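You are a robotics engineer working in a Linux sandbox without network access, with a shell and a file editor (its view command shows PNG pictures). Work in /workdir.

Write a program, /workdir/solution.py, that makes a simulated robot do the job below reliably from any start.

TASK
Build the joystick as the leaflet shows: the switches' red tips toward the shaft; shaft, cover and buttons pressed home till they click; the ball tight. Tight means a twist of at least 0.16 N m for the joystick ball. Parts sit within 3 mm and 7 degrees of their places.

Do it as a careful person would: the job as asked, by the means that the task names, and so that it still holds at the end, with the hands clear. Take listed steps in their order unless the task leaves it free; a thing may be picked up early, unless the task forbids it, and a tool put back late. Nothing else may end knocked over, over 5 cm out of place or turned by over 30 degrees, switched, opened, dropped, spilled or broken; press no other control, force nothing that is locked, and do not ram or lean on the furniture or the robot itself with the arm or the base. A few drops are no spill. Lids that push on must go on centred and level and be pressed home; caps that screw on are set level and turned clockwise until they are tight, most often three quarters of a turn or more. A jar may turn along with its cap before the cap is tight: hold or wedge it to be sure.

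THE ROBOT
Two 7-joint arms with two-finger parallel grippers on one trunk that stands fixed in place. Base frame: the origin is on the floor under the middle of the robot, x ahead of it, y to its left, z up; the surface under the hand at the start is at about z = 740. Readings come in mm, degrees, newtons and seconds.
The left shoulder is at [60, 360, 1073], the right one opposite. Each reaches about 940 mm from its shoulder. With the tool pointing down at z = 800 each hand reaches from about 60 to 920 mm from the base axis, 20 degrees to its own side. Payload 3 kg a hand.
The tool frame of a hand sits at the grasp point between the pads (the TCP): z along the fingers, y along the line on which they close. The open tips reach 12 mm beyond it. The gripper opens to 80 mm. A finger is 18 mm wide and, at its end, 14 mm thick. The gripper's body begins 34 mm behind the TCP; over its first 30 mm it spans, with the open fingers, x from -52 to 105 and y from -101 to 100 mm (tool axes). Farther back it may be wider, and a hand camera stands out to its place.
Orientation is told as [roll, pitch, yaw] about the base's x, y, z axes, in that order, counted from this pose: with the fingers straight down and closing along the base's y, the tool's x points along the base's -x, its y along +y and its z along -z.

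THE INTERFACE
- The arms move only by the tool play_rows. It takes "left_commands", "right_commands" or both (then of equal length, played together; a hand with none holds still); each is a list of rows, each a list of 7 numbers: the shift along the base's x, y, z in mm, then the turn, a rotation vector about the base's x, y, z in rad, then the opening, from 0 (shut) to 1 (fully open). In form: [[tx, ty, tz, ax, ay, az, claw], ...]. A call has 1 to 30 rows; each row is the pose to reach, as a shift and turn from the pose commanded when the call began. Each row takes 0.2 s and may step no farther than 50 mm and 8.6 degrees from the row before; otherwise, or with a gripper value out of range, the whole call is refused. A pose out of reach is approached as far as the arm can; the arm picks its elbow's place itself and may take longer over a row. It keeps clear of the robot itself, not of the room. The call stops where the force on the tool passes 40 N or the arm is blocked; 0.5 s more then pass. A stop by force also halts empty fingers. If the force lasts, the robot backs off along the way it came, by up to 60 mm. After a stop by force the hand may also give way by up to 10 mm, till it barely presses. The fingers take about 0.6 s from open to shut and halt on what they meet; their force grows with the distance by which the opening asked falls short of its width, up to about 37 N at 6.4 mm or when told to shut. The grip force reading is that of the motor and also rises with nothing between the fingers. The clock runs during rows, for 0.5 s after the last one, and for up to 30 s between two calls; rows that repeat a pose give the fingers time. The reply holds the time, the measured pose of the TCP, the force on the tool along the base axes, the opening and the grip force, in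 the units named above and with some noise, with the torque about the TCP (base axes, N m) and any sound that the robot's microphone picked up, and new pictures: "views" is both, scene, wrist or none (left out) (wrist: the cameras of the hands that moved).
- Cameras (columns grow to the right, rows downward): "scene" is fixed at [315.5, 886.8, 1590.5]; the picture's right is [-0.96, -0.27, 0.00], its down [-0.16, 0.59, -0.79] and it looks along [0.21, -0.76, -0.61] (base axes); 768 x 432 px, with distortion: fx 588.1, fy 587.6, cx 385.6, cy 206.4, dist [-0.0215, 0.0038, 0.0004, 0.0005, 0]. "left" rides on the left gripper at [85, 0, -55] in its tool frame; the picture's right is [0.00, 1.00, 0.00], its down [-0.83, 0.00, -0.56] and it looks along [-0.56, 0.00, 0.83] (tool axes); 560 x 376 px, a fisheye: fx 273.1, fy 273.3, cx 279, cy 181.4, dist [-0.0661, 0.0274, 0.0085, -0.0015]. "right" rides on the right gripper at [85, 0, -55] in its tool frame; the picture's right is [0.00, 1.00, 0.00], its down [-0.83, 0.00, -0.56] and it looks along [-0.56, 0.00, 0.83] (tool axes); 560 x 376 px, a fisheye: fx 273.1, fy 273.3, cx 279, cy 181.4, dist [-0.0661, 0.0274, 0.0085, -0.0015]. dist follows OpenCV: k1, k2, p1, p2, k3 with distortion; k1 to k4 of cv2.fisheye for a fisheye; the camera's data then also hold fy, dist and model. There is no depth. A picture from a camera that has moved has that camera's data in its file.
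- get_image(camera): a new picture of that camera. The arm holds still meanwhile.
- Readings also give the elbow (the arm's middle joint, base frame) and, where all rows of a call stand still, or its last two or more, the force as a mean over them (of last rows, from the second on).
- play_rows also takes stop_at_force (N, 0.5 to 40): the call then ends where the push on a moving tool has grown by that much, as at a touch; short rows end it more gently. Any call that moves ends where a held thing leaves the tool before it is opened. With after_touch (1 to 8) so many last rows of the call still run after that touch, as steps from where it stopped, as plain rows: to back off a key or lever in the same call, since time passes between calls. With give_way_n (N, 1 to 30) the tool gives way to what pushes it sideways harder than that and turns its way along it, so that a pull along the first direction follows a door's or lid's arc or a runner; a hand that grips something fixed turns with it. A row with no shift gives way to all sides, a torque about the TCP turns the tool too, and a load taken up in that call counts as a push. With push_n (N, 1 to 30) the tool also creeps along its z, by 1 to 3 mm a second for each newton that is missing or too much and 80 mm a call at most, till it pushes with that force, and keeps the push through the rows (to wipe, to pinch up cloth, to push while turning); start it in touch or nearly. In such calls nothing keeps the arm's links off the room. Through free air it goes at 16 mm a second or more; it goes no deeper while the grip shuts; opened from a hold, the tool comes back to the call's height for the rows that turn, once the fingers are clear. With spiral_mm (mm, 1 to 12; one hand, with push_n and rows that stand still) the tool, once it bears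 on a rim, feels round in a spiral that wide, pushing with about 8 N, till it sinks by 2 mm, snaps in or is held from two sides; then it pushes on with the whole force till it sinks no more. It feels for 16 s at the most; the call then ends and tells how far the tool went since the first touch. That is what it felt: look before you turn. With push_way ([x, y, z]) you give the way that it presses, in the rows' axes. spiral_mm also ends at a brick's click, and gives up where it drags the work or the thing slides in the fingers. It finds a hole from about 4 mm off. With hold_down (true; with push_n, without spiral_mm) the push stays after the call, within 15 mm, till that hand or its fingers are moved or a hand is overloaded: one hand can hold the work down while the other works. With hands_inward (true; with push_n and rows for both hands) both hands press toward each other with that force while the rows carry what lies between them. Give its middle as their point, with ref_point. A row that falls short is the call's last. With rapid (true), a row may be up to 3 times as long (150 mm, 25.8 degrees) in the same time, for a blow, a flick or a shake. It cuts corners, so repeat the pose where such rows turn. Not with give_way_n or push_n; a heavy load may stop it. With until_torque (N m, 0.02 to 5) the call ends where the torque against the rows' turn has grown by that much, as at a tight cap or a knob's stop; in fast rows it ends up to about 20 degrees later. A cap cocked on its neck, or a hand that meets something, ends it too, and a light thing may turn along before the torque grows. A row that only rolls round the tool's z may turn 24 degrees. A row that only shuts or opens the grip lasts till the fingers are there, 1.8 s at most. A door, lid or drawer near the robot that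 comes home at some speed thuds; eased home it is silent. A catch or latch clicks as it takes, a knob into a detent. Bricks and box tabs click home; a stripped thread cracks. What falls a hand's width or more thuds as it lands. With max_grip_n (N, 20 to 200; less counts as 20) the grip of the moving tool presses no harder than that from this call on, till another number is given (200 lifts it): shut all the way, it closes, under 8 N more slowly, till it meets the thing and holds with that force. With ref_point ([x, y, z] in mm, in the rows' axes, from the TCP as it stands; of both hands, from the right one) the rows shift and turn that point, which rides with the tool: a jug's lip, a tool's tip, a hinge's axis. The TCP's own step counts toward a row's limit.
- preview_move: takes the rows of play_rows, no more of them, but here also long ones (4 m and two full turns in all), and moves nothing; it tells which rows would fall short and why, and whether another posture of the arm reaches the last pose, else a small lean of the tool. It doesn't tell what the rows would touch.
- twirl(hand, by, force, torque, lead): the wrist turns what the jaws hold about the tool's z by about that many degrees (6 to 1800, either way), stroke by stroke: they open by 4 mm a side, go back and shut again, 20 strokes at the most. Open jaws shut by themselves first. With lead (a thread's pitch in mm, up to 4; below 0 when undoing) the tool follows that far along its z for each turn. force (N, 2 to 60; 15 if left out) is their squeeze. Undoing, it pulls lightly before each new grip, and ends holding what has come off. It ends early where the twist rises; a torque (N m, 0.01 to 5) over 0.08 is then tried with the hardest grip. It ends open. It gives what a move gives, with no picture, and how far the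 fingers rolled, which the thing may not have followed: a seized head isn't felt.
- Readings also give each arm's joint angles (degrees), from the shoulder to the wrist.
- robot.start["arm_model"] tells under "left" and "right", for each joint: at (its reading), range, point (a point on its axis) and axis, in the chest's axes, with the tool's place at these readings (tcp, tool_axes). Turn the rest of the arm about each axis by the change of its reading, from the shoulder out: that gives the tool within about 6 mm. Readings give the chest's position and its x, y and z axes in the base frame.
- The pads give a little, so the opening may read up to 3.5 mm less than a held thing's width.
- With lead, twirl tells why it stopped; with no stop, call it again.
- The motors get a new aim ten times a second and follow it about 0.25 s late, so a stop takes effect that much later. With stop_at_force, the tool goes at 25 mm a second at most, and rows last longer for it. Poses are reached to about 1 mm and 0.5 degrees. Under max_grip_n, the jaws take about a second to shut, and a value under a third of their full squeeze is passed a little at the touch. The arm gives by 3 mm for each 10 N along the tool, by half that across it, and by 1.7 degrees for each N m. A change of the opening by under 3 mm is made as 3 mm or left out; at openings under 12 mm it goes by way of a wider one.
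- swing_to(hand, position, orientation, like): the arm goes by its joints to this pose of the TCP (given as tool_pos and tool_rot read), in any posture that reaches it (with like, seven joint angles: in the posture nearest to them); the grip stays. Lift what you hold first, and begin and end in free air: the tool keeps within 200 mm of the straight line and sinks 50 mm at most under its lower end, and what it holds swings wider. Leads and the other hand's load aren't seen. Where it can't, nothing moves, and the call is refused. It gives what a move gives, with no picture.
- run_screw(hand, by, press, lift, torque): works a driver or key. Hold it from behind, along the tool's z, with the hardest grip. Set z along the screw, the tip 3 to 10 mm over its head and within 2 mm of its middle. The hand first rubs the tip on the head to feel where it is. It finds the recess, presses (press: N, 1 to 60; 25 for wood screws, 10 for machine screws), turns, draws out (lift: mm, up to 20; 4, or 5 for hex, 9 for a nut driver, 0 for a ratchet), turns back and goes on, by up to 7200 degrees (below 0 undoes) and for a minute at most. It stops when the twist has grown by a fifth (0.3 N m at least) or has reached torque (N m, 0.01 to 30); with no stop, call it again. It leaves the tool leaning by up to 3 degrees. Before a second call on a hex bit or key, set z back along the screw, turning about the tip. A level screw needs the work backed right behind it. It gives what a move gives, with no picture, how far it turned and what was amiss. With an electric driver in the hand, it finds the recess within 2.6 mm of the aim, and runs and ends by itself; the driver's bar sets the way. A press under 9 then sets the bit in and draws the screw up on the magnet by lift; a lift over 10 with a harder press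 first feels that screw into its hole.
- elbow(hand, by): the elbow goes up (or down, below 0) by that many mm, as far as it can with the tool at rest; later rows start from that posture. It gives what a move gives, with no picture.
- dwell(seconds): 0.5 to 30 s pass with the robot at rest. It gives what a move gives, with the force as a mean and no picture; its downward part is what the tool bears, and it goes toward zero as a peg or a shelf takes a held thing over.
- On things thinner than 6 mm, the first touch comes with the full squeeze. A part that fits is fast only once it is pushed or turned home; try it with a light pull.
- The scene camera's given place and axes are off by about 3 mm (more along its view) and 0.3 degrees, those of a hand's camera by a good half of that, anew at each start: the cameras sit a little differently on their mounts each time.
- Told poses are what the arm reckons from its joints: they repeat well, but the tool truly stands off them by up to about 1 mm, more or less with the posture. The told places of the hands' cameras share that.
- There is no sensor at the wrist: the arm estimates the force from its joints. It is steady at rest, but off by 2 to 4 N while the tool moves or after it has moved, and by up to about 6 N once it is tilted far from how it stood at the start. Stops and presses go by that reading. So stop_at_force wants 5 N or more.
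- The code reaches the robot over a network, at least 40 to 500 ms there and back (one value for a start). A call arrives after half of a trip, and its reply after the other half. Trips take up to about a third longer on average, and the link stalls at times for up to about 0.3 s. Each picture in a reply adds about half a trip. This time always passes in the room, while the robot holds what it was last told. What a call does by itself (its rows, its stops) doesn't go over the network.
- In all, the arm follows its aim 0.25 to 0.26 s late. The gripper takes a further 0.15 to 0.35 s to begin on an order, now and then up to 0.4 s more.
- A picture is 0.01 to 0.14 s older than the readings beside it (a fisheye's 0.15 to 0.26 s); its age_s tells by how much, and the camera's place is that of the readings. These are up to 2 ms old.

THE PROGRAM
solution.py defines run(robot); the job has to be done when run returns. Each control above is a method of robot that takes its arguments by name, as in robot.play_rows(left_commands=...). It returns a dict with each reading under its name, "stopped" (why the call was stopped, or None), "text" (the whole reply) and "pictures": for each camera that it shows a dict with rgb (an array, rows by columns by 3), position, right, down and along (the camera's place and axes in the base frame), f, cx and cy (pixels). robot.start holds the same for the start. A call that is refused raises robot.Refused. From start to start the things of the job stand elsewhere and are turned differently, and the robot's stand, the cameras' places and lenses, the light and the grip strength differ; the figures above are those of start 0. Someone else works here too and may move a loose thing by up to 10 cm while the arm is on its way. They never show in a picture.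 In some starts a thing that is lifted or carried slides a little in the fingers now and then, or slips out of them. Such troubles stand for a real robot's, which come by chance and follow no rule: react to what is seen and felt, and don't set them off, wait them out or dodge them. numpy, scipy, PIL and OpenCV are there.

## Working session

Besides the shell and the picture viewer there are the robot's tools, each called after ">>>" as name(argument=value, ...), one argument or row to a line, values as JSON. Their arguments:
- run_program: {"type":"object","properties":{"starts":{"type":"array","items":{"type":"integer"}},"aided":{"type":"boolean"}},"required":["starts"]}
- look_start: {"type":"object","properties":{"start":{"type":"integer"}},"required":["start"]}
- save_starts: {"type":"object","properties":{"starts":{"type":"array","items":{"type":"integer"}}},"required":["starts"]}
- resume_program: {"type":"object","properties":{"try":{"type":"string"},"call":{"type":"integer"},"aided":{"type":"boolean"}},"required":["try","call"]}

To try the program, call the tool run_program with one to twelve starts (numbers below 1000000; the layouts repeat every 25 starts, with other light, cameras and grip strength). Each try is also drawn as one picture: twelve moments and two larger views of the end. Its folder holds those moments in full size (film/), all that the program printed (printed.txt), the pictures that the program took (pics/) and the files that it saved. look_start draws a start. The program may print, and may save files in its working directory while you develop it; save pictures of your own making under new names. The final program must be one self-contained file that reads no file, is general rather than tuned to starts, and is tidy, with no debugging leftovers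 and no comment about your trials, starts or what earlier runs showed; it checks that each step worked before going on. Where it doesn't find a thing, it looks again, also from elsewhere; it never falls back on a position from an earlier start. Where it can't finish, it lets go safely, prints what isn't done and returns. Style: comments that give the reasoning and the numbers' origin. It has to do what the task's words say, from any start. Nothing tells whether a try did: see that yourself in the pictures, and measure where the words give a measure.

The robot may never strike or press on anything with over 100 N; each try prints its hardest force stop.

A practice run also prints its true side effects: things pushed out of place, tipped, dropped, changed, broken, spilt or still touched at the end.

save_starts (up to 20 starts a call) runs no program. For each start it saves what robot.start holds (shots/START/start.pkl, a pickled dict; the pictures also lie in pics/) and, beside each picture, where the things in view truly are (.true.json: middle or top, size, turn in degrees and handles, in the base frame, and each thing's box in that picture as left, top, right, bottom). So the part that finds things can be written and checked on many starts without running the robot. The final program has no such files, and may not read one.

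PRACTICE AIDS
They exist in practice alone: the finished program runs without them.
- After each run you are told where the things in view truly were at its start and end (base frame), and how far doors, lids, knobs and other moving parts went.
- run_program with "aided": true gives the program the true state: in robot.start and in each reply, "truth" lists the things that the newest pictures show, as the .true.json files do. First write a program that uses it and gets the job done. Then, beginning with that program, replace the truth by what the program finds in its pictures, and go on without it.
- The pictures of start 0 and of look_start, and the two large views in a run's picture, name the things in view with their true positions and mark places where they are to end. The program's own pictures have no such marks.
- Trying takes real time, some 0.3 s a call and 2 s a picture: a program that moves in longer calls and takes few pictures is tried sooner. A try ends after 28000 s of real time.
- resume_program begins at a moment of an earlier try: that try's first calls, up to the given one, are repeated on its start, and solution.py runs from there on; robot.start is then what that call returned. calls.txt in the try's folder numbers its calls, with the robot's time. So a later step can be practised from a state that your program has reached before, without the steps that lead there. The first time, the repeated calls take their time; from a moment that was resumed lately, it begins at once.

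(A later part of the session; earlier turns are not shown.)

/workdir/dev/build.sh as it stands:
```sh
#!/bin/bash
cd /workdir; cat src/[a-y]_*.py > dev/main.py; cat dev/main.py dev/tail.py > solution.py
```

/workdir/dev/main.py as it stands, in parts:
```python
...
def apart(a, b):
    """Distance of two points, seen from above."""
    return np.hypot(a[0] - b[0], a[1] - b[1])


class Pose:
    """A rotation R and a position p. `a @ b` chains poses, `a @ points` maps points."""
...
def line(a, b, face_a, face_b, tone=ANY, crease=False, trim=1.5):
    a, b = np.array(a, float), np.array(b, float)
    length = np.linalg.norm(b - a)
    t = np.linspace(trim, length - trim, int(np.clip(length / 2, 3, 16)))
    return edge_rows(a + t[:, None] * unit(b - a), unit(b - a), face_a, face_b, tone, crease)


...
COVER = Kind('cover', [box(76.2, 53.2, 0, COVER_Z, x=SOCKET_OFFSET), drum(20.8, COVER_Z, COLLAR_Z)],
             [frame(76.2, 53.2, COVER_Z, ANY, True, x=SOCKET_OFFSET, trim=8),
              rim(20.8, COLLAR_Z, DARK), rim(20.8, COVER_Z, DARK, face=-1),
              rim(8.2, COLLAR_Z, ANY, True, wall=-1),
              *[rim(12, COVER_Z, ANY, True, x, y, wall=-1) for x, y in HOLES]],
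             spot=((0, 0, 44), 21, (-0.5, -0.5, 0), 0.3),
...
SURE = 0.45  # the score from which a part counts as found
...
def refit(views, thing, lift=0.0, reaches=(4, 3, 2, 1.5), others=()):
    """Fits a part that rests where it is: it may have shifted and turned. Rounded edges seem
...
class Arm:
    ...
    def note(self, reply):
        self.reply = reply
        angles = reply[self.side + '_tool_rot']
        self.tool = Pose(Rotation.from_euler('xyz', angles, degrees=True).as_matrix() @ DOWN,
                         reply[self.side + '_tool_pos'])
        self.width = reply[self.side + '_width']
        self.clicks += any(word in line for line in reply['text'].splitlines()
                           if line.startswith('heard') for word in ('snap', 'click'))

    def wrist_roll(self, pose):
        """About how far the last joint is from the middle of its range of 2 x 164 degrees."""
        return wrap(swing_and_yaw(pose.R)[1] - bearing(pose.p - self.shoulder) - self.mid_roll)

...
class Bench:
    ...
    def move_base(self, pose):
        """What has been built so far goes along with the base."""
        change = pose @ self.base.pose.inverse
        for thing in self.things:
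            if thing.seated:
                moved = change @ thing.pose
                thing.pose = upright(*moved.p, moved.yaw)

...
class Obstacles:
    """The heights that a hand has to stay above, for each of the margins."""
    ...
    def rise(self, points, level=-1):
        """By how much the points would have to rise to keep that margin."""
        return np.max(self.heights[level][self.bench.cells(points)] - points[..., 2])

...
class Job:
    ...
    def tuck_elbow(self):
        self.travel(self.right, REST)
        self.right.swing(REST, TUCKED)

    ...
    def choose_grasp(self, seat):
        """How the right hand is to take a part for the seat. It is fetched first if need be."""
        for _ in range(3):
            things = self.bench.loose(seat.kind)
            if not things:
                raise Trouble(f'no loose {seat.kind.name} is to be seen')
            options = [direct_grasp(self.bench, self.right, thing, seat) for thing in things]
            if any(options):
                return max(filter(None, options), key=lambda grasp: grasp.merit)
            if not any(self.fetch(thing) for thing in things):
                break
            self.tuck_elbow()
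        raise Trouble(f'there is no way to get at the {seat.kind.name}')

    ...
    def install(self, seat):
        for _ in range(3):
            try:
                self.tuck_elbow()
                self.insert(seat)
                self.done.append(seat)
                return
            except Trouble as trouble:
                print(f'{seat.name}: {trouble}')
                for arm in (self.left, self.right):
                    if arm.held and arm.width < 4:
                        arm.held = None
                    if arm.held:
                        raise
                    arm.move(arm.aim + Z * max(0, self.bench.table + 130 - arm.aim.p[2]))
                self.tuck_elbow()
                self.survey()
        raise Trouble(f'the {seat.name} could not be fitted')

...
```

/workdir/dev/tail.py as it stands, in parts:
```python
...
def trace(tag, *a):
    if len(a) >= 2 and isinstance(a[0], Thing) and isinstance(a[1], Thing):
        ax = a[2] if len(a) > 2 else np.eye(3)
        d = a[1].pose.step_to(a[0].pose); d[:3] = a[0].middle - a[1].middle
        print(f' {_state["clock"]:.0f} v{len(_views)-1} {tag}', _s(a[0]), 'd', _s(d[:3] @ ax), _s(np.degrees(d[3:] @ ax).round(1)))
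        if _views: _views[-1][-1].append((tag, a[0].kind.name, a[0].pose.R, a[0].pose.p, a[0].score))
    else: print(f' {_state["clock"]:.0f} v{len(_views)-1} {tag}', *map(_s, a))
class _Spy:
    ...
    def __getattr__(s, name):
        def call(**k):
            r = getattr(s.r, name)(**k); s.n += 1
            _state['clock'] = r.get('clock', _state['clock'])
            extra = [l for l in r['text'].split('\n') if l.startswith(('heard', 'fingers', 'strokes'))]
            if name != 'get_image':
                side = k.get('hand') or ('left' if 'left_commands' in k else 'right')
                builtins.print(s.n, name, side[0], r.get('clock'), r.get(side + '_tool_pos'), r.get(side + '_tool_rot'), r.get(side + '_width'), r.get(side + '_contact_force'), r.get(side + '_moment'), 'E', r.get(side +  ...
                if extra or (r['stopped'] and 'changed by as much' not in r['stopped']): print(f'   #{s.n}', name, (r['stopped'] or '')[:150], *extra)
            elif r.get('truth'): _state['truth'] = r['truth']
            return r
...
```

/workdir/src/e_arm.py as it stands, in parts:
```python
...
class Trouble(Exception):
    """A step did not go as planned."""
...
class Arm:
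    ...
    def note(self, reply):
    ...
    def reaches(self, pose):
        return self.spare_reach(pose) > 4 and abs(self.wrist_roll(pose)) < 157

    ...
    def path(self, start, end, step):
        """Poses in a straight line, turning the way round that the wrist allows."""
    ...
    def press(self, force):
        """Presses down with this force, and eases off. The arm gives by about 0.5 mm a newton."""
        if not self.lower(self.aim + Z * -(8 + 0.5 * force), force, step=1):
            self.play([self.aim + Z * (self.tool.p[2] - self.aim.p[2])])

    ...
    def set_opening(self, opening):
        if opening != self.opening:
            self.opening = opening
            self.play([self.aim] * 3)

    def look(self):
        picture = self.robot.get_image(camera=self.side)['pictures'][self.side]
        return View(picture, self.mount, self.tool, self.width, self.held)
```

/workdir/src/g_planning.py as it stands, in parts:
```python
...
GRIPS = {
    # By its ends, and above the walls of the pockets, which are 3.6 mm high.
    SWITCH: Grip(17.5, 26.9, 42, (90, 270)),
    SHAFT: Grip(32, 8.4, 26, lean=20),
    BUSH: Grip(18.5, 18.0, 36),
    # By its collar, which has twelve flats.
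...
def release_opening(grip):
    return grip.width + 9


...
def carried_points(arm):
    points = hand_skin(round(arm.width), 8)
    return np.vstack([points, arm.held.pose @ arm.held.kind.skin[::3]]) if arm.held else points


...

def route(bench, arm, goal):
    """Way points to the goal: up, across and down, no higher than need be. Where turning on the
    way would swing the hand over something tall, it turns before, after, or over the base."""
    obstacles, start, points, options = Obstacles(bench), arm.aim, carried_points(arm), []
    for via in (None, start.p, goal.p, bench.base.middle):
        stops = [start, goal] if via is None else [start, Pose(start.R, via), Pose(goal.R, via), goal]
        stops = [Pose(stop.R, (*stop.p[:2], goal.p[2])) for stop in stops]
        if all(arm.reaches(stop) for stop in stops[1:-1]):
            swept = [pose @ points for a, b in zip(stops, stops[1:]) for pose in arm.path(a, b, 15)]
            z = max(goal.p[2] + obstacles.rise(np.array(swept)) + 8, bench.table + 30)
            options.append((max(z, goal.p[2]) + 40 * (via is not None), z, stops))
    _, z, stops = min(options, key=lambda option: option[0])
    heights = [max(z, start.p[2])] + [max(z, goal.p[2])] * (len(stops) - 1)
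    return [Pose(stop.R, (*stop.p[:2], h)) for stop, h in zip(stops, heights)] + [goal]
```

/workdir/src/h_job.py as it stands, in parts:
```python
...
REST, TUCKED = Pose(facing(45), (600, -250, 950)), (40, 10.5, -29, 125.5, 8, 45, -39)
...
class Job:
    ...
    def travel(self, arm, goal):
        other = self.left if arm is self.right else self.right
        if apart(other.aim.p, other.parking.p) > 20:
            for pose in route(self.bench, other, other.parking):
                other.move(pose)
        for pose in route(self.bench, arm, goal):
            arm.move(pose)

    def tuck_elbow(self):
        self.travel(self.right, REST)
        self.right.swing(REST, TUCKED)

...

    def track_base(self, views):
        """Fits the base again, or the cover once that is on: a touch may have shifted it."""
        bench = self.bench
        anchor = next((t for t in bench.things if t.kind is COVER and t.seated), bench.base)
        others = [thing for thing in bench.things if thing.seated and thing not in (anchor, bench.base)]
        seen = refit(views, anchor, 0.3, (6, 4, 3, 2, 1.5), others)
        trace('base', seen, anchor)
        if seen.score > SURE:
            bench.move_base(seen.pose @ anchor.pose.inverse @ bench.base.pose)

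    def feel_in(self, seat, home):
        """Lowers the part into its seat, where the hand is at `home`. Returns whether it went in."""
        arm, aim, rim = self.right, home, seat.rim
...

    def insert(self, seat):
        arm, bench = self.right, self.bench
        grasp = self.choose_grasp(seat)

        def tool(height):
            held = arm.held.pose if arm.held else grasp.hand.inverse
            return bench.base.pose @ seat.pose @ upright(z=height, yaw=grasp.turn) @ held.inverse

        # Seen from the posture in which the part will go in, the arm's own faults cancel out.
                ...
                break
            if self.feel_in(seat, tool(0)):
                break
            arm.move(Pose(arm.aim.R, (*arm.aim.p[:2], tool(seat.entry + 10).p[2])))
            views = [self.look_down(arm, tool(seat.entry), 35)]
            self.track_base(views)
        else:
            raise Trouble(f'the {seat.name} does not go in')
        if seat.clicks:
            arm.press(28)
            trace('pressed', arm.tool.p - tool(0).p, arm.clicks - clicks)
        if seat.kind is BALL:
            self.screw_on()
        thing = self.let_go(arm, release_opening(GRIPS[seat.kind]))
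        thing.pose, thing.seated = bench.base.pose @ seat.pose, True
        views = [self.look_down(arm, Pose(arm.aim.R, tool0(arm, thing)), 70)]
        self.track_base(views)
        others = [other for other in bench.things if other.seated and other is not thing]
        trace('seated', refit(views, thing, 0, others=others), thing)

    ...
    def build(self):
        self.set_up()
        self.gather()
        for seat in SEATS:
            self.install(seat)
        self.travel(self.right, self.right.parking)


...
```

```bash
cd /workdir; python - <<'EOF'
def sub(p,a,b,n=1):
    s=open(p).read(); assert a in s,(p,a); open(p,'w').write(s.replace(a,b) if n==0 else s.replace(a,b,n))
E='/workdir/src/e_arm.py'; G='/workdir/src/g_planning.py'; H='/workdir/src/h_job.py'
sub(E,'''    def look(self):
        picture =''','''    def settle(self):
        """After a quick move the hand creeps for a moment, and a picture is 0.25 s old."""
        self.note(self.robot.dwell(seconds=0.7))

    def look(self):
        self.settle()
        picture =''')
s=open(G).read(); a=s.index('def route(')
s=s[:a]+'''def route(bench, arm, goal):
    """Way points to the goal: up, across and down, no higher than need be. Where turning on the
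    way would swing the hand over something tall, it turns before, after, or over the base."""
    obstacles, start, points, options = Obstacles(bench), arm.aim, carried_points(arm), []
    # Someone may have moved a small part into the way, so longer trips stay above them all.
    small = [top for thing in bench.things if not thing.seated
             and (top := (thing.pose @ thing.kind.skin)[:, 2].max()) < bench.table + 40]
    floor = max(small, default=bench.table) + 5 if apart(start.p, goal.p) > 60 else bench.table

    def least_height(pose):
        swept = pose @ points
        return pose.p[2] + max(obstacles.rise(swept) + 8, floor - swept[:, 2].min())

    for via in (None, start.p, goal.p, bench.base.middle):
        stops = [start, goal] if via is None else [start, Pose(start.R, via), Pose(goal.R, via), goal]
        stops = [Pose(stop.R, (*stop.p[:2], goal.p[2])) for stop in stops]
        if all(arm.reaches(stop) for stop in stops[1:-1]):
            z = max(least_height(pose) for a, b in zip(stops, stops[1:]) for pose in arm.path(a, b, 15))
            options.append((max(z, goal.p[2]) + 40 * (via is not None), z, stops))
    _, z, stops = min(options, key=lambda option: option[0])
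    cruise = max(z, goal.p[2])
    levels = [(stops[0], max(z, start.p[2]))]
    if arm.held:
        # A part that slips out should not fall far: the hand stays low as long as it can.
        way, low = arm.path(stops[0], stops[1], 15), max(least_height(stops[0]), start.p[2])
        free = next((n for n, pose in enumerate(way) if least_height(pose) > low + 2), len(way))
        if free > 3 and cruise > low + 15:
            levels = [(stops[0], low), (way[free - 1], low), (way[free - 1], cruise)]
    levels += [(stop, cruise) for stop in stops[1:]]
    return [Pose(stop.R, (*stop.p[:2], height)) for stop, height in levels] + [goal]
'''
open(G,'w').write(s)
sub(H,'''    def track_base(self, views):
        """Fits the base again, or the cover once that is on: a touch may have shifted it."""
        bench = self.bench
        anchor = next((t for t in bench.things if t.kind is COVER and t.seated), bench.base)
        others = [thing for thing in bench.things if thing.seated and thing not in (anchor, bench.base)]
        seen = refit(views, anchor, 0.3, (6, 4, 3, 2, 1.5), others)
        trace('base', seen, anchor)
        if seen.score > SURE:
            bench.move_base(seen.pose @ anchor.pose.inverse @ bench.base.pose)
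''','''    def track_base(self, views):
        """Fits the base again, or the cover once that is on: a touch may have shifted it.
        Returns whether it is still there."""
        bench = self.bench
        anchor = next((t for t in bench.things if t.kind is COVER and t.seated), bench.base)
        others = [thing for thing in bench.things if thing.seated and thing not in (anchor, bench.base)]
        seen = refit(views, anchor, 0.3, (6, 4, 3, 2, 1.5), others)
        trace('base', seen, anchor)
        if seen.score > SURE:
            bench.move_base(seen.pose @ anchor.pose.inverse @ bench.base.pose)
        return seen.score > SURE
''')
sub(H,'''        if seat.clicks:
            arm.press(28)
            trace('pressed', arm.tool.p - tool(0).p, arm.clicks - clicks)
''','''        if seat.clicks:
            self.click_home(seat, clicks)
            trace('pressed', arm.tool.p - tool(0).p, arm.clicks - clicks)
''')
sub(H,'''    def insert(self, seat):''','''    def click_home(self, seat, clicks):
        """Presses till a click is heard. The fits give at about 25 N; a call stops at 40."""
        arm = self.right
        for force in (28, 37, 37):
            arm.press(force)
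            if arm.clicks > clicks:
                return
            # A part that is wedged askew straightens itself when the fingers let go of it.
            arm.set_opening(release_opening(GRIPS[seat.kind]))
            arm.set_opening(0)
        raise Trouble(f'the {seat.name} does not click')

    def insert(self, seat):''')
sub(H,'''        self.travel(self.right, self.right.parking)
''','''        self.travel(self.right, REST)
''')
T='/workdir/dev/tail.py'
sub(T,"if name != 'get_image':","if name == 'dwell': pass\n            elif name != 'get_image':")
sub(T,"    picture = self.robot.get_image(camera=self.side)['pictures'][self.side]\n","    self.settle()\n    picture = self.robot.get_image(camera=self.side)['pictures'][self.side]\n")
EOF
dev/build.sh; sed -n 1,40p dev/t9.py
```

```text
# dry run of the planner on the stored benches
from util import *
import main,time
B=pickle.load(open('dev/bench.pkl','rb')); KN={k.name:k for k in (*LOOSE_KINDS,BASE)}
class R: start={'text':'',**{s+k:v for s,y in (('left',400),('right',-400)) for k,v in (('_tool_rot',[0,0,0]),('_tool_pos',[340,y,1055]),('_width',80))}}
for d,(corner,clutter,mat,things) in B.items():
    t0=time.time()
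    T=[Thing(KN[n],p,s) for n,p,s in things]; T[0].seated=True
    b=Bench(T[0]); b.things=T; b.clutter=clutter; b.mat=mat
    blk=b.loose(BLOCK)[0]
    for t in T:
        if t.kind in (SHAFT,WASHER): t.pose=upright(*t.pose.p,blk.pose.yaw)
    job=Job(R); job.bench=b; out=[]
    def pick(g):
        b.things.remove(g.thing); g.arm.held=Thing(g.thing.kind,g.hand.inverse)
        room=Obstacles(b).hand_room(g.thing.pose@g.hand,g.grip.opening)
        out.append(f'{g.thing.kind.name[:3]}{"L" if g.arm is job.left else ""}{"S" if g.grip is SIDE_GRIP else ""}{"/%d"%g.lean if g.lean else ""}{"!%d"%room if room<4 else ""}')
    def put(arm,pose,grip): b.things.append(Thing(arm.held.kind,pose)); arm.held=None; out[-1]+='>'
    job.pick=pick; job.tuck_elbow=lambda:0; job.put_down=put; main.trace=lambda *a:None
    job.gather()
    for seat in SEATS:
        try: pick(job.choose_grasp(seat))
        except Trouble as e: out.append('FAIL '+str(e))
        job.right.held=None; b.things.append(Thing(seat.kind,b.base.pose@seat.pose,seated=True))
    print(d[9:],*out,round(time.time()-t0))
```

```bash
cd /workdir; cat > dev/sub.py <<'EOF'
def sub(p,a,b,n=1):
    s=open(p).read(); assert a in s,(p,a[:60]); open(p,'w').write(s.replace(a,b) if n==0 else s.replace(a,b,n))
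def between(p,a,b,new):
    s=open(p).read(); i=s.index(a); j=s.index(b,i) if b else len(s); open(p,'w').write(s[:i]+new+s[j:])
A,B,C,D,E,F,G,H=['/workdir/src/'+n+'.py' for n in ('a_geometry','b_parts','c_vision','d_finding','e_arm','f_bench','g_planning','h_job')]
T='/workdir/dev/tail.py'
EOF
python - <<'EOF'
import sys; sys.path.insert(0,'/workdir/dev')
from sub import *
sub(E,'''                           if line.startswith('heard') for word in ('snap', 'click'))
''','''                           if line.startswith('heard') for word in ('snap', 'click'))
        if self.held and (self.width < 4 or 'left the tool' in reply['text']):
            lost, self.held, self.aim = self.held, None, self.tool
            raise Trouble(f'the {lost.kind.name} slipped out of the fingers')
''')
sub(H,'''        for _ in range(3):
            try:
                self.tuck_elbow()''','''        for _ in range(5):
            try:
                self.tuck_elbow()''')
sub(H,'''                    if arm.held and arm.width < 4:
                        arm.held = None
''','')
EOF
dev/build.sh; python dev/t9.py 2>&1 | head -3
```

```text
start1 swi swi swi swi sha bus cov but but was!2 sle bal 5
start10 but/30> swi swi swi swi!3 sha/10 bus cov/20> cov but but was!2 sle bal 6
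start13 swi swi swi FAIL there is no way to get at the switch sha/10 bus cov/20> cov but but was/20!2 sle bal 6
```

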